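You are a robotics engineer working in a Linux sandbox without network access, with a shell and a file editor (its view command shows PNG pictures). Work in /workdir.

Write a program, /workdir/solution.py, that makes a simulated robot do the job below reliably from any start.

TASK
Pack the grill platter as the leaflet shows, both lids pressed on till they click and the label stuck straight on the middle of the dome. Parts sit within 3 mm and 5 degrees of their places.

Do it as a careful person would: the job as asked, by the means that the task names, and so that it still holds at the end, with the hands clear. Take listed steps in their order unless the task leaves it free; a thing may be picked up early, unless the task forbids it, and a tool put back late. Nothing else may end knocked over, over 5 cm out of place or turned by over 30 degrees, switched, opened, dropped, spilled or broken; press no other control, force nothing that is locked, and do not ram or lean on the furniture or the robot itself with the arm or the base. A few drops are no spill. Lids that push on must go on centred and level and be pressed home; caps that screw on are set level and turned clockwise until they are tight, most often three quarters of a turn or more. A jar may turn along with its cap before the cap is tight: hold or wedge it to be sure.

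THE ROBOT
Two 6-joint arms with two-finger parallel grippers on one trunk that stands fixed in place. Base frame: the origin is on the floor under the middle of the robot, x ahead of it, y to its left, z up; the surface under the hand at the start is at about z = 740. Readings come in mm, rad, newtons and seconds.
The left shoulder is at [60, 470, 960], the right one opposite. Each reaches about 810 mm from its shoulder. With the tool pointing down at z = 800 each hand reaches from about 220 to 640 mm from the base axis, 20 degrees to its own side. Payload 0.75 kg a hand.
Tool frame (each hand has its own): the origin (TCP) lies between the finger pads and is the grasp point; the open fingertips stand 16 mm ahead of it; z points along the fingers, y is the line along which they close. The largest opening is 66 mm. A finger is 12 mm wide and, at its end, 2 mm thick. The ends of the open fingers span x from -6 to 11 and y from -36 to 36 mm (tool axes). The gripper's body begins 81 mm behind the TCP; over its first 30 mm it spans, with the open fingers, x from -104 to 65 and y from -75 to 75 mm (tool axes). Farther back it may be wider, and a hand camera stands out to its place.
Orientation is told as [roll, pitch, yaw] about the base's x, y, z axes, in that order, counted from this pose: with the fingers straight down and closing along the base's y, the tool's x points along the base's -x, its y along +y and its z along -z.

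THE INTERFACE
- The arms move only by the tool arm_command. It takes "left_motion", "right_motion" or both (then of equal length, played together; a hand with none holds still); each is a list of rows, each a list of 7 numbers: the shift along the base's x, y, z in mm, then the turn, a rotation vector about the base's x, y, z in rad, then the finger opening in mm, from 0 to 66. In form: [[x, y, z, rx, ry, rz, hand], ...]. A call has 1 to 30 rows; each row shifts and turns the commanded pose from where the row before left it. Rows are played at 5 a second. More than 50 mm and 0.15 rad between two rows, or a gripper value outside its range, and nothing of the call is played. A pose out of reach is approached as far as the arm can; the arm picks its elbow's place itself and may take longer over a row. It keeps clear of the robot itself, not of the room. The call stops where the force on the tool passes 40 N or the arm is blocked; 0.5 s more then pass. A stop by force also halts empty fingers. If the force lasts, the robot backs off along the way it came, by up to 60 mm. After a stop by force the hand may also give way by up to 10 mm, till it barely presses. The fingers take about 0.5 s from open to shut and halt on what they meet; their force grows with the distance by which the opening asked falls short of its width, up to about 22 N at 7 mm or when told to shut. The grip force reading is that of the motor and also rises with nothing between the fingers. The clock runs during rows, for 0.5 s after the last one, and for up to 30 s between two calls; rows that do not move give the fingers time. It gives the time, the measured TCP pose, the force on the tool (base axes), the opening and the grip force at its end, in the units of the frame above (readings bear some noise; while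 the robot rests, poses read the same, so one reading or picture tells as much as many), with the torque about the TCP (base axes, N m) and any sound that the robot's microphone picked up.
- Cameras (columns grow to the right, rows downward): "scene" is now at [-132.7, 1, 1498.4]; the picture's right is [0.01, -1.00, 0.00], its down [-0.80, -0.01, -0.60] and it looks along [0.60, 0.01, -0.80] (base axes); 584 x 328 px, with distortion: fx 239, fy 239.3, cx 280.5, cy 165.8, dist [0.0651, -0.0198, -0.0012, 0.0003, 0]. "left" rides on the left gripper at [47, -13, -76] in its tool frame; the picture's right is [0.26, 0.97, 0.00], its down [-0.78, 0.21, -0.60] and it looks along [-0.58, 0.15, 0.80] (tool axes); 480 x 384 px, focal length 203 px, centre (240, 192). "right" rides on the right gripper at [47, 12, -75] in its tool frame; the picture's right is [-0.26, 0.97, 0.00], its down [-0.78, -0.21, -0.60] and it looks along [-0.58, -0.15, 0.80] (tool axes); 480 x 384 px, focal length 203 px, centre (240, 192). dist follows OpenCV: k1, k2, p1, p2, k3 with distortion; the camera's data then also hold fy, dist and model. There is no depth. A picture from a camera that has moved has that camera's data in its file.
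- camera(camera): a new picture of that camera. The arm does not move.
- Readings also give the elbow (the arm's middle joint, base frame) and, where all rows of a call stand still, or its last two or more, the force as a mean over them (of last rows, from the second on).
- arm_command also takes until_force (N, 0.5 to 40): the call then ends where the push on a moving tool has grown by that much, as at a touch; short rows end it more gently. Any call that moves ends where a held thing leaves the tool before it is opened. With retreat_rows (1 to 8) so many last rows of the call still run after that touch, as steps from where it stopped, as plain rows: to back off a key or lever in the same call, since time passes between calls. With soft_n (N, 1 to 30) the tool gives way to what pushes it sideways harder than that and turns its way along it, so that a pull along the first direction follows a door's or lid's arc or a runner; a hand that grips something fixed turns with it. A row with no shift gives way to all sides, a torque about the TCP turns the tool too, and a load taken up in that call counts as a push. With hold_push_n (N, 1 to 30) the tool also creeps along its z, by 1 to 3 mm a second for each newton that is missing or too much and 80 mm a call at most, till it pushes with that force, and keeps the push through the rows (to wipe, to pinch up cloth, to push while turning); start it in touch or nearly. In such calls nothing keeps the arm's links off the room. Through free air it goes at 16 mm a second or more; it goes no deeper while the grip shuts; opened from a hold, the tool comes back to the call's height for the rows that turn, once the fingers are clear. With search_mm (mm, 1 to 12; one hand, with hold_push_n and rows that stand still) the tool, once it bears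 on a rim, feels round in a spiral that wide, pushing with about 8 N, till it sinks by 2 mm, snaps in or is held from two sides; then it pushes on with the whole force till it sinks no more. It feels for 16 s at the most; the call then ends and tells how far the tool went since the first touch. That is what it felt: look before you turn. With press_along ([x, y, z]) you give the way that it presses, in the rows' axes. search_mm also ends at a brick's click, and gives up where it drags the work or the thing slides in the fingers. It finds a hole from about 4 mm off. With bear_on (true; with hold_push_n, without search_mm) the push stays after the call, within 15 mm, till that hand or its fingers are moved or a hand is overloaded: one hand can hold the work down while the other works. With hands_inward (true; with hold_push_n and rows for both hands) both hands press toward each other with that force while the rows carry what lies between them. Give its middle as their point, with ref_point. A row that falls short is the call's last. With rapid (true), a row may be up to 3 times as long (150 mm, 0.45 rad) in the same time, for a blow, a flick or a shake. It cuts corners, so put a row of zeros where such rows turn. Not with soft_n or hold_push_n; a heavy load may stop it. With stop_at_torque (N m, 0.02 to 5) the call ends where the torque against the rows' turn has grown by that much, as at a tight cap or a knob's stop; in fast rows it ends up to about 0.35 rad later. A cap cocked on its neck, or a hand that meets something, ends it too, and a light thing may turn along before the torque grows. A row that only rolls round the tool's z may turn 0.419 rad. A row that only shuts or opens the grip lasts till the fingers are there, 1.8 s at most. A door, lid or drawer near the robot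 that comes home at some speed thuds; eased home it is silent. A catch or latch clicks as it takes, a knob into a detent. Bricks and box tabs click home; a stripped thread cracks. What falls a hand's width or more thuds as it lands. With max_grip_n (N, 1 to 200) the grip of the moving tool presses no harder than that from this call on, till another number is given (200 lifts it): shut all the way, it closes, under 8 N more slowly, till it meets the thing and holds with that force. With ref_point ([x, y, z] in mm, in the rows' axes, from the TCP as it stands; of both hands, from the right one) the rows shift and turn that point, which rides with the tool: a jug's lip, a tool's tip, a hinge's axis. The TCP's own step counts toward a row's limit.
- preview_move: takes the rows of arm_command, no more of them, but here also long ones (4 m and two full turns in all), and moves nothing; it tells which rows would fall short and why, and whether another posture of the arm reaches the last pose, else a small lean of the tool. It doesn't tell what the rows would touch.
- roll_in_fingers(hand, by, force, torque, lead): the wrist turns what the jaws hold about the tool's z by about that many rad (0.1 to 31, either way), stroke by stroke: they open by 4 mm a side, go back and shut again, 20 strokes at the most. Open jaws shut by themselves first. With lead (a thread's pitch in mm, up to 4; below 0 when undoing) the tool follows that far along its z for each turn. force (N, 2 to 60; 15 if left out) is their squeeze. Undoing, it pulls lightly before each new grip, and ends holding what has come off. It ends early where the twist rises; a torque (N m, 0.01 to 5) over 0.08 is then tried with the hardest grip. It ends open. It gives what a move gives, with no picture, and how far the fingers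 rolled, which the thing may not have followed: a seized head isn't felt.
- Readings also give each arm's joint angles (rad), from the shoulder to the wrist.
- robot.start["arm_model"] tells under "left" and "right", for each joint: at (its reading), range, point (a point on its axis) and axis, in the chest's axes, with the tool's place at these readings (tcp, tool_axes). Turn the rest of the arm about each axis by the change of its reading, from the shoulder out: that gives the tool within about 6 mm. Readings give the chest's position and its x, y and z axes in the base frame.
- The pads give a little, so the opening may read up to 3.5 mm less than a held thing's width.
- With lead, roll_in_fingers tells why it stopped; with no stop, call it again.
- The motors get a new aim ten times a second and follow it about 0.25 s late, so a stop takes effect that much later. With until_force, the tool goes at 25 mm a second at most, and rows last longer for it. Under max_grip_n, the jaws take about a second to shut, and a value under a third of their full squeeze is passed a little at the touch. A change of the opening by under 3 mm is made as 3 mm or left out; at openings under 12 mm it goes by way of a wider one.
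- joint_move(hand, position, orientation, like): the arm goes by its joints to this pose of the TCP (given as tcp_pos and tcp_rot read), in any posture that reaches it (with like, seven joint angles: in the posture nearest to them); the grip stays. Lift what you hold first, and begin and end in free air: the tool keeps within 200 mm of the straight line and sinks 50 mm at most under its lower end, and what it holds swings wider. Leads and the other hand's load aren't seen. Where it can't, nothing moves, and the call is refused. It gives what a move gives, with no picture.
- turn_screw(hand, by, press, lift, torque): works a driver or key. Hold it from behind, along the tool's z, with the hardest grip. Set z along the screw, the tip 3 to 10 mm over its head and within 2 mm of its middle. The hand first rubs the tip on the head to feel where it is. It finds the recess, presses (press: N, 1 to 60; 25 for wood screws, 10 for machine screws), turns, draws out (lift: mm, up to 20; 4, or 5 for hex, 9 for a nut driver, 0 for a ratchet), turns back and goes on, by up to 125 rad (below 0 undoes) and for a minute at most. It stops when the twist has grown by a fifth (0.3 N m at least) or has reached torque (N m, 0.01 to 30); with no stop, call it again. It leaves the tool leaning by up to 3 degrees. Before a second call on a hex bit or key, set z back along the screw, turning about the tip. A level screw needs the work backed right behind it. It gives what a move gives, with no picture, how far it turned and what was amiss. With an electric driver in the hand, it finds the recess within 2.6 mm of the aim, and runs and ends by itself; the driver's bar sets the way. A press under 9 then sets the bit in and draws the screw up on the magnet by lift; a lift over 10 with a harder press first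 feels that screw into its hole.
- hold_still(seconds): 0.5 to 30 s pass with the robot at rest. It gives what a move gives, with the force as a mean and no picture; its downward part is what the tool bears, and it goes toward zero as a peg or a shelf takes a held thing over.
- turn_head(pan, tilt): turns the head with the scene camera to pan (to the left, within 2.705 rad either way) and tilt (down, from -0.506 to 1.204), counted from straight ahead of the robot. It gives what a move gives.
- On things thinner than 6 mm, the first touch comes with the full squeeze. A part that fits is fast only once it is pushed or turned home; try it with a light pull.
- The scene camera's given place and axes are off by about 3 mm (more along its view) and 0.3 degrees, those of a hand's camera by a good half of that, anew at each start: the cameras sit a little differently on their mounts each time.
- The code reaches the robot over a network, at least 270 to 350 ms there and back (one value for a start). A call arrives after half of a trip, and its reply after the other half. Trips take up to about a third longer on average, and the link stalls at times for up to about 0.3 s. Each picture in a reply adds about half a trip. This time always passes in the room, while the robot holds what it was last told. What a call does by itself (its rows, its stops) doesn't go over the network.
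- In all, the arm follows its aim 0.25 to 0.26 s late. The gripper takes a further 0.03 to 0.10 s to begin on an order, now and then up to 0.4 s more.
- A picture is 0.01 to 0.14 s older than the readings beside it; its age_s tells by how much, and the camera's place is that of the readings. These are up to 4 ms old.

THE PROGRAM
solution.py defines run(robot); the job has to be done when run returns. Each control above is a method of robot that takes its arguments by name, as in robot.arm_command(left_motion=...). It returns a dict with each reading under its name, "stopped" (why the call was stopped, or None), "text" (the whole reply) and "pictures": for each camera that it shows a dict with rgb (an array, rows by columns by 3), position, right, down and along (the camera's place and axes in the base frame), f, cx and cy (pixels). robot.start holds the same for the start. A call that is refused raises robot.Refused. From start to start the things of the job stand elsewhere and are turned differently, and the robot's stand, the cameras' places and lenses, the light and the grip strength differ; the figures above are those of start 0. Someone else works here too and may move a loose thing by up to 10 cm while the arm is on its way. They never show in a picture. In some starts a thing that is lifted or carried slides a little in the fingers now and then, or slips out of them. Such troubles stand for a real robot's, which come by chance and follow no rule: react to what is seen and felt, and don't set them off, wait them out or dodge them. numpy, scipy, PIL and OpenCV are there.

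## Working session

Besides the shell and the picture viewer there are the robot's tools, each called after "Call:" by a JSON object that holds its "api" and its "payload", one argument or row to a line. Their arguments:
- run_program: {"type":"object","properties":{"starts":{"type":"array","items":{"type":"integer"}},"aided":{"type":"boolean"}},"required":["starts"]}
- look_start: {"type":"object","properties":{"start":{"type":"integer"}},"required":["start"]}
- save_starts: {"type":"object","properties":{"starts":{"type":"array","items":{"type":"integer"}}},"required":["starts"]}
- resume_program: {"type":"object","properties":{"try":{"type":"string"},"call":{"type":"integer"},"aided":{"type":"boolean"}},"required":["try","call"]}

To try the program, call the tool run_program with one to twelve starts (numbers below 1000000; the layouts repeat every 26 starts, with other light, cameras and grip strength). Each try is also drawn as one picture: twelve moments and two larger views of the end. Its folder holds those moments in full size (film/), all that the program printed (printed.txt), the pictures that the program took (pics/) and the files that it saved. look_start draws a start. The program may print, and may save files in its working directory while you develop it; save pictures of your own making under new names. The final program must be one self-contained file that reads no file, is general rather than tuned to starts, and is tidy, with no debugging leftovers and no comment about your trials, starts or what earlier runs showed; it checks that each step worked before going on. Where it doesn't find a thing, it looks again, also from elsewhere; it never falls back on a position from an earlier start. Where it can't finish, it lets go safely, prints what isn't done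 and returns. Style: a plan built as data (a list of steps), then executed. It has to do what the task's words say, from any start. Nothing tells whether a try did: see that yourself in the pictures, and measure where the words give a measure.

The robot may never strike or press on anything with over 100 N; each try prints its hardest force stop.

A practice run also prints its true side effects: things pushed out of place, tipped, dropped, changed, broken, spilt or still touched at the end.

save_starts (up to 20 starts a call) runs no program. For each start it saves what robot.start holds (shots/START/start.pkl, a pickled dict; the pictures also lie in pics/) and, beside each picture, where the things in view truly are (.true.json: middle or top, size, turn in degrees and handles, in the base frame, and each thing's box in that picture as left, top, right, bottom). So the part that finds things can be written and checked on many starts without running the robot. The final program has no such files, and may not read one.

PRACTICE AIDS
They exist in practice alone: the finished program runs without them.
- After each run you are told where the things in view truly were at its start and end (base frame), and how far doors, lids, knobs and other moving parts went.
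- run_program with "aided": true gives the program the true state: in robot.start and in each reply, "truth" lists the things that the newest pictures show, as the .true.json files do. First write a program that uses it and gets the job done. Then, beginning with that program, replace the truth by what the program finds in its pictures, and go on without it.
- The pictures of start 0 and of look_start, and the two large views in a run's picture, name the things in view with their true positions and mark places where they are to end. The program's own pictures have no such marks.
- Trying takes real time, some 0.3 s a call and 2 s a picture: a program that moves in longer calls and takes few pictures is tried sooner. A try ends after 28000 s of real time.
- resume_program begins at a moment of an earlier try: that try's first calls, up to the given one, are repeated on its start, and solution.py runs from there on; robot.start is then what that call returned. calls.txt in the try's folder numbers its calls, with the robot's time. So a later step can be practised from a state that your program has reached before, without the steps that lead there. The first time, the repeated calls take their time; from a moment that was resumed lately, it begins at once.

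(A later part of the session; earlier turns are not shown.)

View /workdir/pics/m.png

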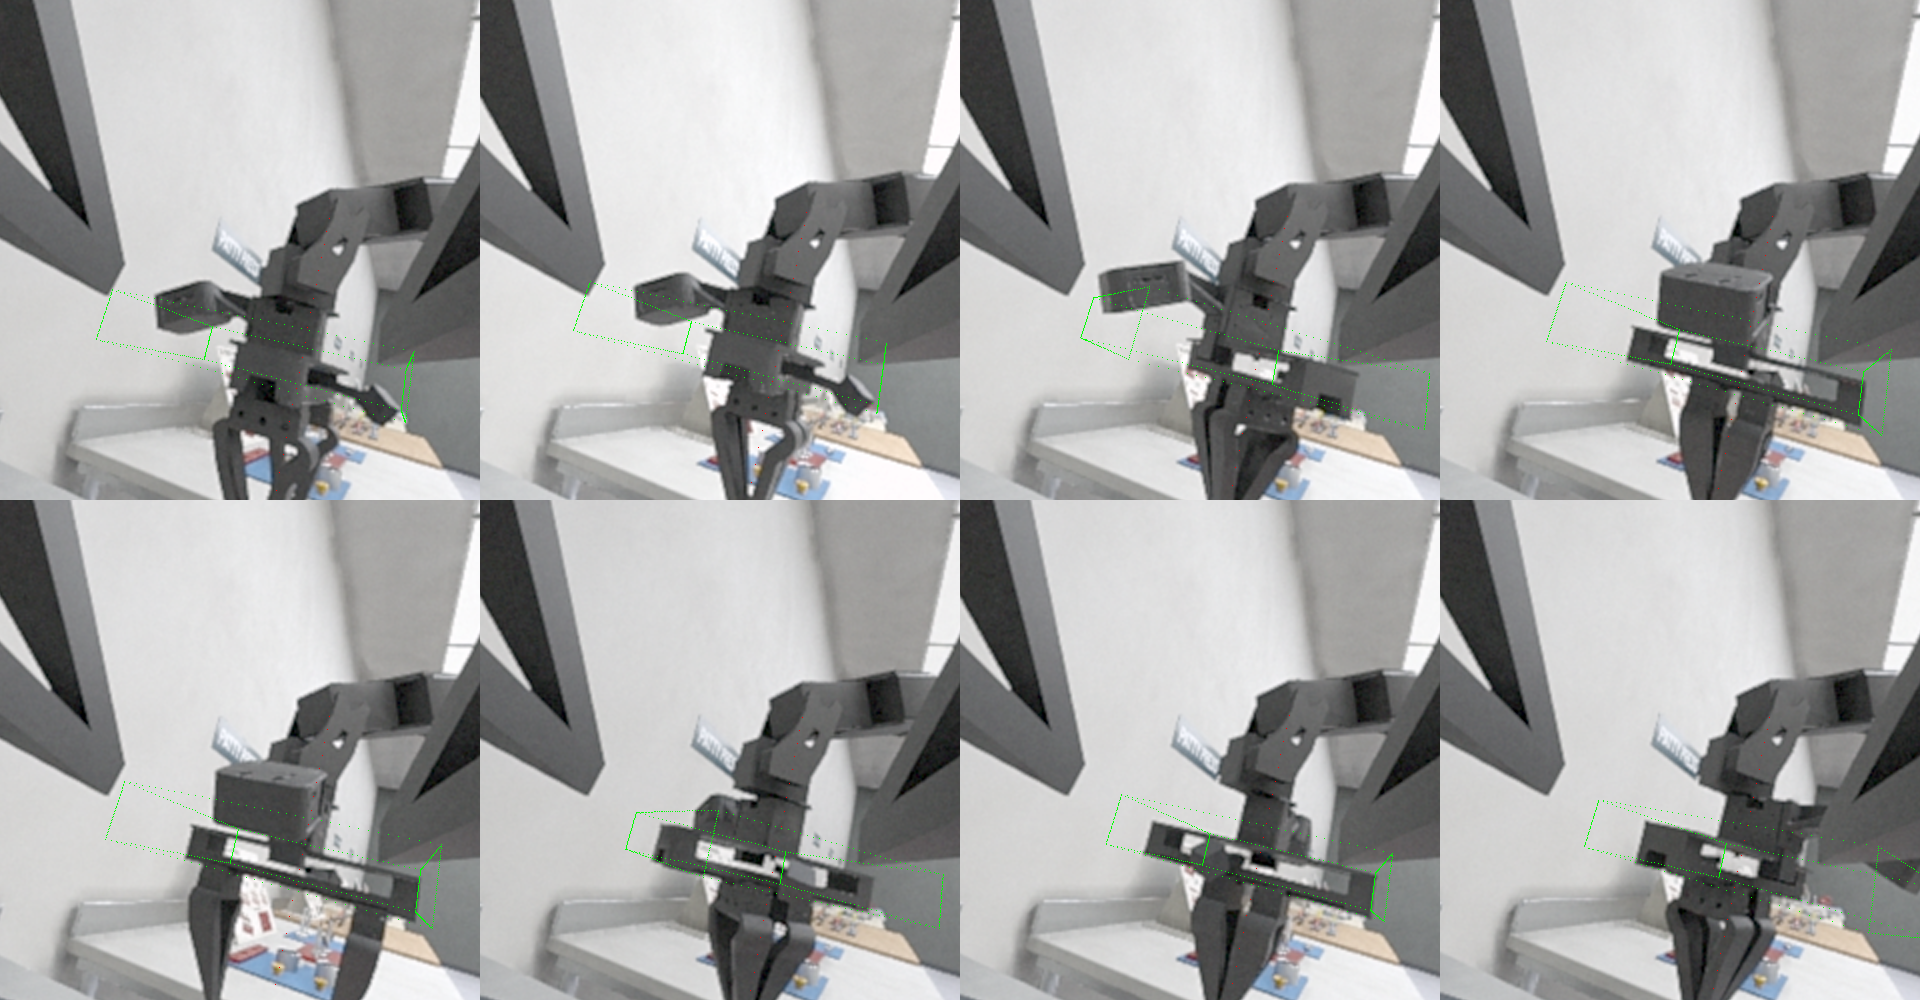

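```bash
cd /workdir && ls -la . src dev && cat src/a_geom.py src/b_arm.py
```

```text
.:
total 80
drwxr-xr-x  9 agent agent  4096 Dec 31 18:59 .
drwxr-xr-x 22 root  root   4096 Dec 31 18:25 ..
drwxr-xr-x  2 agent agent  4096 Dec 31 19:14 __pycache__
drwxr-xr-x  2 agent agent  4096 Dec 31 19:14 dev
drwxr-xr-x  2 agent agent  4096 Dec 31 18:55 pics
drwxr-xr-x 19 agent agent  4096 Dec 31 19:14 runs
drwxr-xr-x 28 agent agent  4096 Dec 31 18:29 shots
-rw-r--r--  1 agent agent 34903 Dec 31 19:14 solution.py
drwxr-xr-x  2 agent agent  4096 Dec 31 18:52 src
drwxr-xr-x  3 agent agent  4096 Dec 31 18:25 start0
-rw-r--r--  1 agent agent   937 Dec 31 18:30 t_layouts.py

dev:
total 41236
drwxr-xr-x 2 agent agent     4096 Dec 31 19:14 .
drwxr-xr-x 9 agent agent     4096 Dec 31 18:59 ..
-rwxr-xr-x 1 agent agent      307 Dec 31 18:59 build.sh
-rw-r--r-- 1 agent agent 23253196 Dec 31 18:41 cams0.pkl
-rw-r--r-- 1 agent agent      579 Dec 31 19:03 crop.py
-rw-r--r-- 1 agent agent      686 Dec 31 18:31 e1.py
-rw-r--r-- 1 agent agent      798 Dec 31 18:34 e2.py
-rw-r--r-- 1 agent agent     1581 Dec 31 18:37 e3.py
-rw-r--r-- 1 agent agent      829 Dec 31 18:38 e4.py
-rw-r--r-- 1 agent agent     1448 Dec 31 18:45 e5.py
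-rw-r--r-- 1 agent agent     1334 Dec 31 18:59 exp1.py
-rw-r--r-- 1 agent agent     1091 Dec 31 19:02 exp2.py
-rw-r--r-- 1 agent agent     1195 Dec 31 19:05 exp3.py
-rw-r--r-- 1 agent agent     1807 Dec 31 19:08 exp4.py
-rw-r--r-- 1 agent agent     1306 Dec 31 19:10 exp5.py
-rw-r--r-- 1 agent agent      532 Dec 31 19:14 exp6.py
-rw-r--r-- 1 agent agent  4430004 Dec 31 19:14 hand.pkl
-rw-r--r-- 1 agent agent     1708 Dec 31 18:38 kin.py
-rw-r--r-- 1 agent agent   368869 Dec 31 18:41 masks.pkl
-rw-r--r-- 1 agent agent      675 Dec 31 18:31 mont.py
-rw-r--r-- 1 agent agent     2638 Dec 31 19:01 off.py
-rw-r--r-- 1 agent agent     1210 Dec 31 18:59 rec.py
-rw-r--r-- 1 agent agent     1105 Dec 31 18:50 t.py
-rw-r--r-- 1 agent agent      305 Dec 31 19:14 t10.py
-rw-r--r-- 1 agent agent     4334 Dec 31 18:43 t2.py
-rw-r--r-- 1 agent agent     1764 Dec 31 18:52 t3.py
-rw-r--r-- 1 agent agent     1406 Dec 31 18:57 t4.py
-rw-r--r-- 1 agent agent     1236 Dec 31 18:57 t5.py
-rw-r--r-- 1 agent agent     1498 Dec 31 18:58 t6.py
-rw-r--r-- 1 agent agent      839 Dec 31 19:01 t7.py
-rw-r--r-- 1 agent agent      604 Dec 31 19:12 t8.py
-rw-r--r-- 1 agent agent      748 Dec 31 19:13 t9.py
-rw-r--r-- 1 agent agent     6152 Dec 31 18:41 v1.py
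-rw-r--r-- 1 agent agent 14019865 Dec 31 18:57 views006.pkl
-rw-r--r-- 1 agent agent     2549 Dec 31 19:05 w0.py
-rw-r--r-- 1 agent agent     2065 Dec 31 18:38 x2.py
-rw-r--r-- 1 agent agent     1786 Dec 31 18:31 xlib.py

src:
total 44
drwxr-xr-x 2 agent agent  4096 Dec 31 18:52 .
drwxr-xr-x 9 agent agent  4096 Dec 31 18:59 ..
-rw-r--r-- 1 agent agent  6099 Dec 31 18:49 a_geom.py
-rw-r--r-- 1 agent agent  8176 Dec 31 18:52 b_arm.py
-rw-r--r-- 1 agent agent  3814 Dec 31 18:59 c_things.py
-rw-r--r-- 1 agent agent 12523 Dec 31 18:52 d_vision.py
import math

import cv2
import numpy as np
from scipy.spatial.transform import Rotation

TABLE = 740.0
UP = np.array([0.0, 0.0, 1.0])
POINTING_DOWN = np.diag([-1.0, 1.0, -1.0])


class Trouble(Exception):
    """A step did not work out."""


# ---------------------------------------------------------------- geometry

def rot_x(a):
    c, s = math.cos(a), math.sin(a)
    return np.array([[1, 0, 0], [0, c, -s], [0, s, c]])


def rot_y(a):
    c, s = math.cos(a), math.sin(a)
    return np.array([[c, 0, s], [0, 1, 0], [-s, 0, c]])


def rot_z(a):
    c, s = math.cos(a), math.sin(a)
    return np.array([[c, -s, 0], [s, c, 0], [0, 0, 1]])


def exp_rot(w):
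    return Rotation.from_rotvec(w).as_matrix()


def log_rot(R):
    return Rotation.from_matrix(R).as_rotvec()


def frame(p=(0, 0, 0), R=None):
    T = np.eye(4)
    T[:3, 3] = p
    if R is not None:
        T[:3, :3] = R
    return T


def inv(T):
    return frame(-T[:3, :3].T @ T[:3, 3], T[:3, :3].T)


def apply(T, P):
    return np.asarray(P, float) @ T[:3, :3].T + T[:3, 3]


def shifted(T, d):
    return frame(T[:3, 3] + d, T[:3, :3])


def nudged(T, d):
    """T shifted by d[:3] and turned about its own origin by d[3:]."""
    return frame(T[:3, 3] + d[:3], exp_rot(d[3:]) @ T[:3, :3])


def gap_between(A, B):
    """The shift and turn that take A to B."""
    return np.r_[B[:3, 3] - A[:3, 3], log_rot(B[:3, :3] @ A[:3, :3].T)]


def yaw_of(T):
    return math.atan2(T[1, 0], T[0, 0])


def tilt_of(T):
    return math.acos(min(1.0, abs(T[2, 2])))


def wrap(a, period=2 * math.pi):
    return (a + period / 2) % period - period / 2


def norm(v):
    return float(np.linalg.norm(v))


def leaning(heading, tilt):
    """Tool axes: fingers down, leaning forward by tilt toward heading, the camera trailing."""
    return rot_z(heading) @ rot_y(-tilt) @ POINTING_DOWN


def outline(a, b, r, z, step=4.0):
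    """Points and outward normals round a rectangle of half sides a, b and corner radius r."""
    points, normals = [], []
    corners = np.array([(1, 1), (-1, 1), (-1, -1), (1, -1), (1, 1)]) * [a - r, b - r]
    for k in range(4):
        n = int(r * math.pi / 2 / step) + 1
        for t in (np.arange(n) + 0.5) / n:
            d = np.array([math.cos((k + t) * math.pi / 2), math.sin((k + t) * math.pi / 2)])
            points.append(corners[k] + r * d)
            normals.append(d)
        d = np.array([math.cos((k + 1) * math.pi / 2), math.sin((k + 1) * math.pi / 2)])
        n = int(norm(corners[k + 1] - corners[k]) / step)
        for t in (np.arange(n) + 0.5) / max(n, 1):
            points.append(corners[k] + (corners[k + 1] - corners[k]) * t + r * d)
            normals.append(d)
    return np.c_[points, np.full(len(points), z)], np.c_[normals, np.zeros(len(points))]


def lathe(*profile):
    """Vertices of a round body given as (radius, height) pairs."""
    return np.vstack([outline(r, r, r, z, r / 8)[0] for r, z in profile])


def box(x0, x1, y0, y1, z0, z1):
    return np.array([(x, y, z) for x in (x0, x1) for y in (y0, y1) for z in (z0, z1)], float)


# ---------------------------------------------------------------- kinematics

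class Chain:
    """One arm's links, measured from the robot's arm model."""

    def __init__(self, model, chest):
        point, at = np.array(model["point"]), model["at"]
        self.side = 1 if point[1][1] > 0 else -1
        self.shoulder = point[1] + np.round(chest)
        upper = point[3] - point[1]
        self.upper = norm(upper)
        outward = rot_z(-self.side * at[0])[:, 0]
        self.crank = math.atan2(upper @ outward, upper[2]) - at[1]
        self.fore = norm(point[5] - point[3])
        self.hand = norm(np.array(model["tcp"]) - point[5])
        self.limits = np.delete(np.array(model["range"]), 2, 0)

    def links(self, q):
        """The tool's frame, and a point on each joint's axis with its direction."""
        s = self.side
        waist = rot_z(-s * q[0])
        elbow = self.shoulder + waist @ rot_y(q[1] + self.crank)[:, 2] * self.upper
        fore = waist @ rot_y(q[1] + q[2] - math.pi / 2)
        wrist = elbow + fore[:, 0] * self.fore
        rolled = fore @ rot_x(-s * q[3])
        hand = rolled @ rot_y(q[4])
        tool = frame(wrist + hand[:, 0] * self.hand, hand @ rot_x(-s * q[5]) @ rot_y(math.pi / 2))
        points = np.array([self.shoulder, self.shoulder, elbow, wrist, wrist, wrist])
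        axes = np.array([-s * UP, waist[:, 1], waist[:, 1], -s * fore[:, 0], rolled[:, 1], -s * hand[:, 0]])
        return tool, points, axes

    def tool(self, q):
        return self.links(q)[0]

    def jacobian(self, q, at):
        _, points, axes = self.links(q)
        return np.c_[np.cross(axes, at - points), axes].T

    def stretch(self, T):
        """How far the wrist is from the shoulder, as a share of the arm's length."""
        return norm(T[:3, 3] - T[:3, 2] * self.hand - self.shoulder) / (self.upper + self.fore)

    def solve(self, T, near=None):
        """Joint angles for a tool frame, or None; without near, the wrist is bent downward."""
        s, a, b = self.side, self.upper, self.fore
        w = T[:3, 3] - T[:3, 2] * self.hand - self.shoulder
        d = norm(w)
        if not 30 < d < a + b - 0.01:
            return None
        heading, rise = math.atan2(w[1], w[0]), math.asin(w[2] / d)
        q1 = math.pi / 2 - rise - math.acos((a * a + d * d - b * b) / (2 * a * d)) - self.crank
        dip = math.acos((b * b + d * d - a * a) / (2 * b * d)) - rise
        M = (rot_z(heading) @ rot_y(dip)).T @ T[:3, :3] @ rot_y(-math.pi / 2)
        both = [np.array([-s * heading, q1, dip + math.pi / 2 - q1,
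                          -s * math.atan2(k * M[1, 0], -k * M[2, 0]),
                          k * math.acos(np.clip(M[0, 0], -1, 1)),
                          -s * math.atan2(k * M[0, 1], k * M[0, 2])]) for k in (1, -1)]
        return both[0] if near is None else min(both, key=lambda q: np.abs(q - near).sum())

    def allows(self, q, margin=0.06):
        return q is not None and bool(np.all((q > self.limits[:, 0] + margin) & (q < self.limits[:, 1] - margin)))


# ---------------------------------------------------------------- the arms

class Link:
    """The robot's controls, with its newest readings and the sounds it has heard."""

    def __init__(self, robot):
        self.robot = robot
        self.readings = robot.start
        self.sounds = []

    def call(self, control, **arguments):
        reply = getattr(self.robot, control)(**arguments)
        if "t" in reply:
            self.readings = reply
        self.sounds += [line for line in reply["text"].lower().splitlines() if "sound" in line or "heard" in line]
        return reply

    def picture(self, camera):
        return self.call("camera", camera=camera)["pictures"][camera]


class Arm:
    """Drives one arm in joint space, allowing for the sag and the friction of its soft joints."""

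    def __init__(self, link, name, belief):
        start = link.robot.start
        self.link, self.name, self.belief = link, name, belief
        self.chain = Chain(start["arm_model"][name], start["chest position"])
        self.opening = 66.0
        self.held = None
        self.read()
        self.forget_aim()
        along_lens = np.array([[start["pictures"][name][k][i] for k in ("right", "down", "along")] for i in range(3)])
        u, _, vt = np.linalg.svd(along_lens)
        self.lens = inv(self.chain.tool(self.q)) @ frame(start["pictures"][name]["position"], u @ vt)
        self.offset = belief.add(np.radians([1.0, 1.0, 1.0, 2.5, 2.5, 4.0]))
        self.wobble = belief.add(WOBBLE)
        self.mount = belief.add([2.0, 2.0, 2.5, 0.004, 0.004, 0.004])
        self.seen_at = self.q

    def reading(self, what):
        return np.array(self.link.readings[f"{self.name}_{what}"], float)

    def read(self):
        rough = np.delete(self.reading("joint angles"), 2)
        axes = Rotation.from_euler("xyz", self.reading("tcp_rot")).as_matrix() @ POINTING_DOWN
        fine = self.chain.solve(frame(self.reading("tcp_pos"), axes), rough)
        self.q = fine if fine is not None and np.abs(fine - rough).max() < 0.03 else rough
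        self.gap = float(self.reading("finger_gap"))

    def give(self, q):
        """How far each joint's aim leads it: a part for its weight and a part for its friction."""
        tool, points, axes = self.chain.links(q)
        lever = np.cross(tool[:3, 3] - 110 * tool[:3, 2] - points, axes)[:, 2] / 1000
        sag = -lever * [0, 0.048, 0.028, 0, 0, 0]
        play = np.array([0.0035, 0.0065, 0.006, 0.003, 0.004, 0.003]) + np.abs(lever) * [0, 0.024, 0, 0, 0, 0]
        return sag, play

    def forget_aim(self):
        self.aim = self.q + self.give(self.q)[0]
        self.heading = np.zeros(6)
        self.trust = np.zeros(6)

    def error(self, q):
        """What the joints truly stand at beyond their readings q."""
        x = self.belief.x
        return x[self.offset] + x[self.wobble] * fading(q - self.seen_at)

    @property
    def pose(self):
        return self.chain.tool(self.q + self.error(self.q))

    @property
    def camera(self):
        return self.pose @ nudged(self.lens, self.belief.x[self.mount])

    def joints_for(self, T, near=None):
        q = self.chain.solve(T, near)
        if q is None:
            raise Trouble(f"the {self.name} hand can't reach {np.round(T[:3, 3])}")
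        return q - self.error(q - self.belief.x[self.offset])

    def rows_between(self, a, b, pace):
        count = 1
        while True:
            poses = [self.chain.tool(a + (b - a) * k / count) for k in range(count + 1)]
            rows = [gap_between(p, n) for p, n in zip(poses, poses[1:])]
            over = max(max(norm(r[:3]) / pace, norm(r[3:]) / min(0.13, pace / 250)) for r in rows)
            if over <= 1:
                return rows
            count = max(count + 1, int(count * over))

    def send(self, rows, **options):
        rows = [[float(v) for v in row] + [float(self.opening)] for row in rows]
        for k in range(0, len(rows), 30):
            reply = self.link.call("arm_command", **{f"{self.name}_motion": rows[k:k + 30]}, **options)
            self.read()
            if reply["stopped"] or "out of reach" in reply["text"]:
                self.forget_aim()
                return reply["stopped"] or "out of reach"
        return None

    def drive(self, path, pace=40, rest=1):
        """Takes the joint readings through the given angles."""
        start, at = self.q, self.q
        sag, play = self.give(start)
        extra = np.clip(self.aim - start - sag - self.heading * play, -0.02, 0.02) * np.abs(self.heading)
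        rows, run = [], np.zeros(6)
        for q in path:
            sag, play = self.give(q)
            moves = np.abs(q - at) > 0.001
            way = np.where(moves, np.sign(q - at), self.heading)
            turning = moves & (way != self.heading)
            if np.abs((way - self.heading) * play)[turning].max(initial=0) > 0.015 and np.abs(q - at).max() > 0.02:
                slack = self.aim + turning * (way - self.heading) * play * 0.8
                rows += self.rows_between(self.aim, slack, 45)
                self.aim = slack
            run = np.where(turning, 0, run) + np.abs(q - at) * moves
            at = np.where(moves, q, at)
            aim = np.where(moves, q + sag + way * play + extra * np.exp(-np.abs(q - start) / 0.08), self.aim)
            rows += self.rows_between(self.aim, aim, pace if len(path) > 1 or np.abs(q - start).max() > 0.02 else 45)
            self.aim, self.heading = aim, way
        stop = self.send(rows + [np.zeros(6)] * rest)
        if stop:
            raise Trouble(f"the {self.name} arm was stopped: {stop}")
        sag, play = self.give(self.q)
        sure = (run > 0.08) & (np.abs(self.q - path[-1]) < 0.06)
        self.aim = self.aim + sure * (1 - self.trust) * (self.q + sag + self.heading * play - self.aim)
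        self.trust = np.where(sure, np.minimum(0.85, self.trust + 0.5), self.trust)

    def line_to(self, *targets, pace=30, rest=1):
        """Moves the tool along straight lines through the given frames."""
        path, T, q = [], self.pose, self.q
        for target in targets:
            d = gap_between(T, target)
            count = int(max(norm(d[:3]) / pace, norm(d[3:]) * 250 / pace)) + 1
            for k in range(1, count + 1):
                q = self.joints_for(nudged(T, d * k / count), q)
                path.append(q)
            T = target
        self.drive(path, pace * 1.5 if pace < 30 else 45, rest)

    def settle_at(self, T, within=0.8, tries=5):
        """Corrects the tool's place in small steps; gives the distance that is left."""
        for _ in range(tries):
            d = gap_between(self.pose, T)
            if norm(d[:3]) < within and norm(d[3:]) < 0.02:
                break
            self.drive([self.q + 0.9 * (self.joints_for(T, self.q) - self.q)])
        return norm(gap_between(self.pose, T)[:3])

    def grip(self, opening, force=None, rows=1):
        self.opening = float(np.clip(opening, 0, 66))
        self.send([np.zeros(6)] * rows, **({} if force is None else {"max_grip_n": force}))


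WOBBLE = np.radians([0.15, 0.2, 0.25, 0.35, 0.35, 0.4])


def fading(joint_travel):
    """How much of the joints' passing error is left after they have travelled so far."""
    return math.exp(-norm(joint_travel) / 0.8)


class Belief:
    """A Gaussian over the arms' errors and the places of the things."""

    def __init__(self):
        self.x = np.zeros(0)
        self.cov = np.zeros((0, 0))

    def add(self, spread):
        part = slice(len(self.x), len(self.x) + len(spread))
        self.x = np.r_[self.x, np.zeros(len(spread))]
        self.cov = np.pad(self.cov, (0, len(spread)))
        self.reset(part, spread)
        return part

    def reset(self, part, spread):
        self.x[part] = 0
        self.cov[part, :] = self.cov[:, part] = 0
        self.cov[part, part] = np.diag(np.square(spread))

    def loosen(self, part, spread, keep=1.0):
        self.x[part] *= keep
        self.cov[part, :] *= keep
        self.cov[:, part] *= keep
        self.cov[part, part] += np.diag(np.square(spread))

    def spread(self, part):
        return np.sqrt(np.diag(self.cov)[part])
```

```bash
cd /workdir && cat src/c_things.py src/d_vision.py
```

```text
# ---------------------------------------------------------------- the things

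def sausage_body():
    rings = []
    for x, r in ((43, 12), (47, 11.3), (50, 9.7), (53, 6.6), (54.5, 3.4), (55, 0.5)):
        ring = outline(r, r, r, 0, r / 4)[0]
        rings += [np.c_[np.full(len(ring), k * x), ring[:, 0], np.maximum(ring[:, 1] + 11, 0)] for k in (1, -1)]
    return np.vstack(rings)


TRAY_FLOOR = 3.0
ROUND_POCKETS = [(x, y) for x in (-105.0, 105.0) for y in (-70.0, 0.0, 70.0)]
LONG_POCKETS = [(0.0, y) for y in (87.0, -87.0, 51.0, -51.0)]


def tray_walls():
    """Edges of the tray's upright faces, which look darker than its level ones.

    Gives points, the way each face looks, and +1 where the face rises from the edge, -1 where it hangs.
    """
    walls = [((0, 0), 147, 107, 8, TRAY_FLOOR, -1, 1), ((0, 0), 151.7, 111.8, 9, 26, -1, -1)]
    for centre, inner in [(c, 28.1) for c in ROUND_POCKETS] + [((0, 0), 22.6)]:
        outer = inner + 4.4
        walls += [(centre, inner, inner, inner, TRAY_FLOOR, -1, 1), (centre, inner, inner, inner, 7.3, -1, -1),
                  (centre, outer, outer, outer, 8, 1, -1), (centre, outer, outer, outer, TRAY_FLOOR, 1, 1)]
    for centre in LONG_POCKETS:
        walls += [(centre, 58.7, 13.6, 5, TRAY_FLOOR, -1, 1), (centre, 58.7, 13.6, 5, 10.4, -1, -1)]
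    parts = []
    for centre, a, b, r, z, facing, rises in walls:
        points, normals = outline(a, b, r, z, 5)
        parts.append(np.c_[points + [*centre, 0], normals * facing, np.full(len(points), rises)])
    parts = np.vstack(parts)
    return parts[:, :3], parts[:, 3:6], parts[:, 6]


TRAY_WALLS = tray_walls()
PATTY = lathe((23.5, 0), (25.3, 3), (25.8, 9), (25.3, 15), (23.5, 18))

# Each kind: its convex body (origin under its middle) and the colour that sets it off.
KINDS = {
    "tray": (np.vstack([outline(159.8, 119.6, 20, 23.7, 3)[0], outline(159.8, 119.6, 20, 19, 3)[0],
                        outline(156, 116, 17, 26, 3)[0], outline(149, 109, 10, 0, 3)[0]]), "dark"),
    "plain patty": (PATTY, "red"),
    "cheese patty": (np.vstack([PATTY, lathe((20, 20))]), "red"),
    "sausage": (sausage_body(), "red"),
    "butter cup": (lathe((20, 0), (24.5, 31), (24.5, 32)), "yellow"),
    "cup lid": (lathe((28, 0), (28, 10), (27, 11)), "green"),
    "dispenser": (box(-58.8, 58.8, -54.2, 54.2, 0, 71.7), "dark"),
}
BUTTER = lathe((22.3, 30.5))

# A finger, as two convex pieces, when shut; and its three edges that stand out in the hand's picture.
FINGER = (np.array([[9, 0, 16], [-3, 0, 16], [8, 2, 16], [-2, 2, 16], [-26, 4, -53], [-30, 30, -75],
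                    [16, 0, -40], [18, 24, -40]], float),
          np.array([[26, 18, -42], [24, 4, -40], [34, 7, -56], [30, 24, -50], [-21, 6, -56], [-15, 5, -78],
                    [32, 6, -73], [20, 28, -73], [-30, 30, -78]], float))
FINGER_EDGES = (((-1.8, 0.2, 16.1), (-21.7, 5.6, -40.1), 24), ((-1, 0.1, 16.7), (7, 0.2, 16.9), 6),
                ((8.2, 2.8, 16.0), (14.6, 15.6, -14.8), 16))

RESTING = np.array([1, 1, 0.02, 0.0002, 0.0002, 0.012])


class Thing:
    """Something on the table or in a hand; its frame is kept in the axes of whatever carries it."""

    def __init__(self, kind, belief):
        self.kind, self.belief = kind, belief
        self.body, self.colour = KINDS[kind]
        self.part = belief.add(np.ones(6))
        self.base = self.holder = None
        self.packed = False

    def put(self, T, spread, holder=None):
        self.base, self.holder = T, holder
        self.belief.reset(self.part, spread)

    @property
    def local(self):
        return nudged(self.base, self.belief.x[self.part])

    @property
    def pose(self):
        return self.local if self.holder is None else self.holder.pose @ self.local

    @property
    def place(self):
        return self.pose[:3, 3]


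# ---------------------------------------------------------------- pictures

def sample(image, uv, mode=cv2.INTER_LINEAR, outside=0):
    uv = np.asarray(uv, np.float32)
    flat = uv.reshape(-1, 1, 2) if uv.ndim != 3 else uv
    if flat.size == 0:
        return np.zeros(uv.shape[:-1] + image.shape[2:], image.dtype)
    parts = [cv2.remap(image, flat[k:k + 30000], None, mode, borderValue=outside) for k in range(0, len(flat), 30000)]
    return np.concatenate(parts).reshape(uv.shape[:-1] + image.shape[2:])


class View:
    """A picture, its camera, and maps of the colours that the things are told by."""

    def __init__(self, picture, pose=None):
        self.focus = np.array([picture["f"], picture.get("fy", picture["f"])], float)
        self.centre = np.array([picture["cx"], picture["cy"]], float)
        self.lens = picture.get("dist")
        axes = np.array([picture["right"], picture["down"], picture["along"]], float).T
        self.pose = frame(picture["position"], axes) if pose is None else pose
        rgb = picture["rgb"].astype(np.float32)
        self.size = np.array(rgb.shape[1::-1])
        pixels = rgb.reshape(-1, 3)[::7]
        grey = pixels[(pixels.min(1) > 70) & (pixels.max(1) < 245) & (pixels.max(1) < 1.5 * pixels.min(1))]
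        cast = np.median(grey / grey.mean(1, keepdims=True), 0) if len(grey) > 200 else np.ones(3, np.float32)
        self.rgb = rgb / cast
        r, g, b = cv2.split(cv2.GaussianBlur(self.rgb, (0, 0), 0.6))
        light = (r + g + b) / 3
        level = light + 50
        self.maps = {
            "red": np.clip((r - np.minimum(g, b)) / level * 4 - 0.2, 0, 1),
            "yellow": np.clip((np.minimum(r, g) - b) / level * 6 - 0.15, 0, 1),
            "green": np.clip((g - np.maximum(r, b)) / level * 6 - 0.15, 0, 1),
            "dark": np.clip((140 - light) / 100, 0, 1),
            "shade": -np.log(light + 8) * 1.5,
            "light": light / 100,
        }
        self.hidden = np.zeros(rgb.shape[:2], np.uint8)

    def project(self, P):
        X = (P - self.pose[:3, 3]) @ self.pose[:3, :3]
        xy = X[..., :2] / np.maximum(X[..., 2:], 1)
        if self.lens is not None:
            k1, k2, p1, p2, k3 = self.lens
            x, y = xy[..., :1], xy[..., 1:]
            r2 = np.minimum(x * x + y * y, 2.6)
            xy = xy * (1 + r2 * (k1 + r2 * (k2 + r2 * k3))) + np.concatenate(
                [2 * p1 * x * y + p2 * (r2 + 2 * x * x), 2 * p2 * x * y + p1 * (r2 + 2 * y * y)], -1)
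        return self.centre + self.focus * xy, X[..., 2]

    def within(self, uv, margin=2):
        return np.all((uv >= margin) & (uv <= self.size - 1 - margin), -1)

    def cover(self, mask, vertices, value=1):
        """Paints a convex body's shape into a mask."""
        uv, depth = self.project(vertices)
        if (depth > 3).sum() > 2:
            hull = cv2.convexHull(np.clip(uv[depth > 3] * 4, -20000, 20000).astype(np.int32))
            cv2.fillConvexPoly(mask, hull, value, shift=2)

    def silhouette(self, vertices, step=3.0):
        """Points along a convex body's outline, with the outward normals in the picture."""
        uv, depth = self.project(vertices)
        ahead = depth > 15
        if ahead.sum() < 3:
            return np.zeros((0, 3)), np.zeros((0, 2))
        vertices, uv, depth = vertices[ahead], uv[ahead], depth[ahead]
        a = cv2.convexHull(uv.astype(np.float32), returnPoints=False)[:, 0]
        b = np.roll(a, -1)
        side = uv[b] - uv[a]
        length = np.linalg.norm(side, axis=1) + 1e-9
        ends = np.r_[0, np.cumsum(length)]
        along = np.arange(step / 2, ends[-1], step)
        k = np.searchsorted(ends, along) - 1
        t = (along - ends[k]) / length[k]
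        t = t * depth[a[k]] / (t * depth[a[k]] + (1 - t) * depth[b[k]])
        points = vertices[a[k]] + (vertices[b[k]] - vertices[a[k]]) * t[:, None]
        normals = np.c_[side[k, 1], -side[k, 0]] / length[k, None]
        if ((uv[a[k]] - uv.mean(0)) * normals).sum() < 0:
            normals = -normals
        whole = ahead.all() | (np.linalg.norm(vertices[b[k]] - vertices[a[k]], axis=1) < 12)
        return points[whole], normals[whole]

    def across(self, points, tangents, toward):
        """Normals in the picture of lines through points, on the side of the given directions."""
        uv = self.project(points)[0]
        d = self.project(points + 0.2 * tangents)[0] - uv
        n = np.c_[d[:, 1], -d[:, 0]] / (np.linalg.norm(d, axis=1, keepdims=True) + 1e-9)
        reach = ((self.project(points + toward)[0] - uv) * n).sum(1)
        return n * np.sign(reach)[:, None], np.abs(reach)

    def find_edges(self, colour, points, normals, span, hidden, least=0.15):
        """Looks along each normal for the place where a colour ends.

        Gives the pixels, which points could be looked at, and which of them showed an edge.
        """
        uv = self.project(points)[0]
        t = np.arange(-span - 1.5, span + 1.6, 0.5)
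        line = uv[:, None] + normals[:, None] * t[None, :, None]
        values = sample(self.maps[colour], line)
        blocked = (sample(hidden, line, cv2.INTER_NEAREST, 1) > 0) | ~self.within(line, 1)
        fall = np.where(blocked[:, :-4] | blocked[:, 4:], 0, values[:, :-4] - values[:, 4:])
        t = t[2:-2]
        k = np.clip((fall * (1 - 0.5 * (t / (span + 1)) ** 2)).argmax(1), 1, len(t) - 2)
        a, b, c = (fall[np.arange(len(uv)), k + j] for j in (-1, 0, 1))
        offset = t[k] + 0.5 * np.clip(0.5 * (a - c) / np.minimum(a - 2 * b + c, -1e-6), -1, 1)
        middle = len(t) // 2 + 2
        open_ = ~blocked[:, middle - 3:middle + 4].any(1)
        return uv + normals * offset[:, None], open_, open_ & (b > least) & (a > 0) & (c > 0)


def grown(mask, by):
    return cv2.dilate(mask, np.ones((2 * by + 1, 2 * by + 1), np.uint8))


def finger_pieces(gap):
    return [(piece + [0, gap / 2, 0]) * [1, k, 1] for piece in FINGER for k in (1, -1)]


def thing_edges(view, thing, span):
    """The edges that a thing should show, in groups of (colour, points, normals, share of full weight)."""
    T = thing.pose
    if thing.kind == "butter cup":
        return [("yellow", *view.silhouette(apply(T, BUTTER)), 1)]
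    groups = [(thing.colour, *view.silhouette(apply(T, thing.body)), 2 if thing.kind == "tray" else 1)]
    if thing.kind == "tray" and span <= 4:
        points, facing, rises = TRAY_WALLS
        sight = apply(inv(T), view.pose[:3, 3]) - points
        sight /= np.linalg.norm(sight, axis=1, keepdims=True)
        at_rim = points + sight * ((26 - points[:, 2]) / np.maximum(sight[:, 2], 0.01))[:, None]
        shows = ((sight * facing).sum(1) > 0.15) & (
            (points[:, 2] > 20) | (np.abs(at_rim[:, :2]) < [150, 110]).all(1))
        points, facing, rises = apply(T, points[shows]), facing[shows] @ T[:3, :3].T, rises[shows]
        normals, width = view.across(points, np.cross(facing, UP), -UP * rises[:, None])
        groups.append(("shade", points[width > 0.25], normals[width > 0.25], 4))
    return groups


def finger_edges(view, arm):
    T, groups = arm.pose, []
    for k in (1, -1):
        for a, b, count in FINGER_EDGES:
            a, b = ((np.array(v) + [0, arm.gap / 2, 0]) * [1, k, 1] for v in (a, b))
            points = apply(T, a + (b - a) * np.linspace(0.08, 0.9, count)[:, None])
            inside = apply(T, [0, k * (arm.gap / 2 + 4), -10])
            groups.append((points, -view.across(points, np.tile(T[:3, :3] @ (b - a), (count, 1)) / 20,
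                                                (inside - points) * 0.05)[0]))
    return [("dark", np.vstack([g[0] for g in groups]), np.vstack([g[1] for g in groups]), 2)]


class Fit:
    """Fits the believed world to one picture of a hand's camera, by the things' edges."""

    def __init__(self, arm, view, things, others=()):
        self.arm, self.view, self.belief = arm, view, arm.belief
        self.things, self.others = things, others
        self.prior = self.belief.x.copy()
        self.certainty = np.linalg.inv(self.belief.cov)
        self.information = self.certainty
        self.support = {}

    def mask_for(self, thing):
        """Where the fingers, the other arm and nearer things hide a thing."""
        eye = self.view.pose[:3, 3]
        mask = np.zeros_like(self.view.hidden)
        for other in [*self.things, *self.others]:
            if other is not thing and other.kind not in ("tray", "dome") and (
                    thing.kind == "tray" or norm(other.place - eye) < norm(thing.place - eye)):
                self.view.cover(mask, apply(other.pose, other.body))
        return grown(mask, 3) | self.view.hidden

    def measure(self, thing, span):
        view, found, looked = self.view, [], 0
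        if thing is None:
            groups, hidden = finger_edges(view, self.arm), np.zeros_like(view.hidden)
        else:
            groups = thing_edges(view, thing, span)
            groups = [(c, P[k], n[k], share) for c, P, n, share in groups
                      for k in [view.within(view.project(P)[0]) & (view.project(P)[1] > 15)] if k.sum() > 3]
            hidden = self.mask_for(thing) if groups else None
        carrier = self.arm.pose if thing is None else thing.pose
        for colour, points, normals, share in groups:
            pixels, open_, seen = view.find_edges(colour, points, normals, span, hidden)
            looked += open_.sum()
            if seen.sum() > 3:
                found.append((apply(inv(carrier), points[seen]), normals[seen], pixels[seen], share))
        return found, looked

    def residuals(self, thing, local, normals, pixels):
        """How far the edges lie from the model, and how that changes with the belief."""
        arm, view = self.arm, self.view
        tool, eye, axes = arm.pose, view.pose[:3, 3], view.pose[:3, :3]
        carrier = tool if thing is None else thing.pose
        points = apply(carrier, local)
        uv, depth = view.project(points)
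        pull = np.c_[normals * view.focus, -(normals * (uv - view.centre)).sum(1)] @ axes.T / depth[:, None]

        def by_motion(about, R=np.eye(3)):
            return np.c_[pull @ R, np.cross(points - about, pull) @ R]

        J = np.zeros((len(points), len(self.prior)))
        J[:, arm.mount] = -by_motion(eye, tool[:3, :3])
        holder = arm if thing is None else thing.holder
        if thing is not None:
            J[:, thing.part] = by_motion(carrier[:3, 3], np.eye(3) if holder is None else holder.pose[:3, :3])
        for mover, sign in ((arm, -1), (holder, 1)):
            if mover is not None and holder is not arm:
                by_joints = sign * by_motion(eye) @ mover.chain.jacobian(mover.q + mover.error(mover.q), eye)
                J[:, mover.offset] += by_joints
                J[:, mover.wobble] += by_joints
        return ((pixels - uv) * normals).sum(1), J

    def refine(self, subjects, spans):
        for span in spans:
            self.view.pose = self.arm.camera
            measured = [(thing, *self.measure(thing, span)) for thing in subjects]
            scale = max(span / 4, 0.6)
            for _ in range(3):
                H, b = self.certainty.copy(), self.certainty @ (self.prior - self.belief.x)
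                for thing, found, looked in measured:
                    agreeing = 0
                    for local, normals, pixels, share in found:
                        r, J = self.residuals(thing, local, normals, pixels)
                        w = min(1, 20 * share / len(r)) / (scale ** 2 + (r - np.clip(np.median(r), -0.7, 0.7)) ** 2)
                        # All of an outline's edges may lie a little too far out or in.
                        common, total = J.T @ w, w.sum() + 1 / 0.4 ** 2
                        H += J.T @ (J * w[:, None]) - np.outer(common, common) / total
                        b += J.T @ (w * r) - common * (w @ r) / total
                        agreeing += int((np.abs(r) < 1.6).sum())
                    self.support[thing] = (agreeing, int(looked))
                self.belief.x += np.linalg.solve(H, b)
                self.information = H
                self.view.pose = self.arm.camera

    def agrees(self, thing, least=12, share=0.55):
        agreeing, looked = self.support.get(thing, (0, 0))
        return agreeing >= least and agreeing >= share * looked

    def undo(self):
        self.belief.x = self.prior.copy()
        self.information = self.certainty
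        self.view.pose = self.arm.camera

    def keep(self):
        self.belief.cov = np.linalg.inv(self.information)
```

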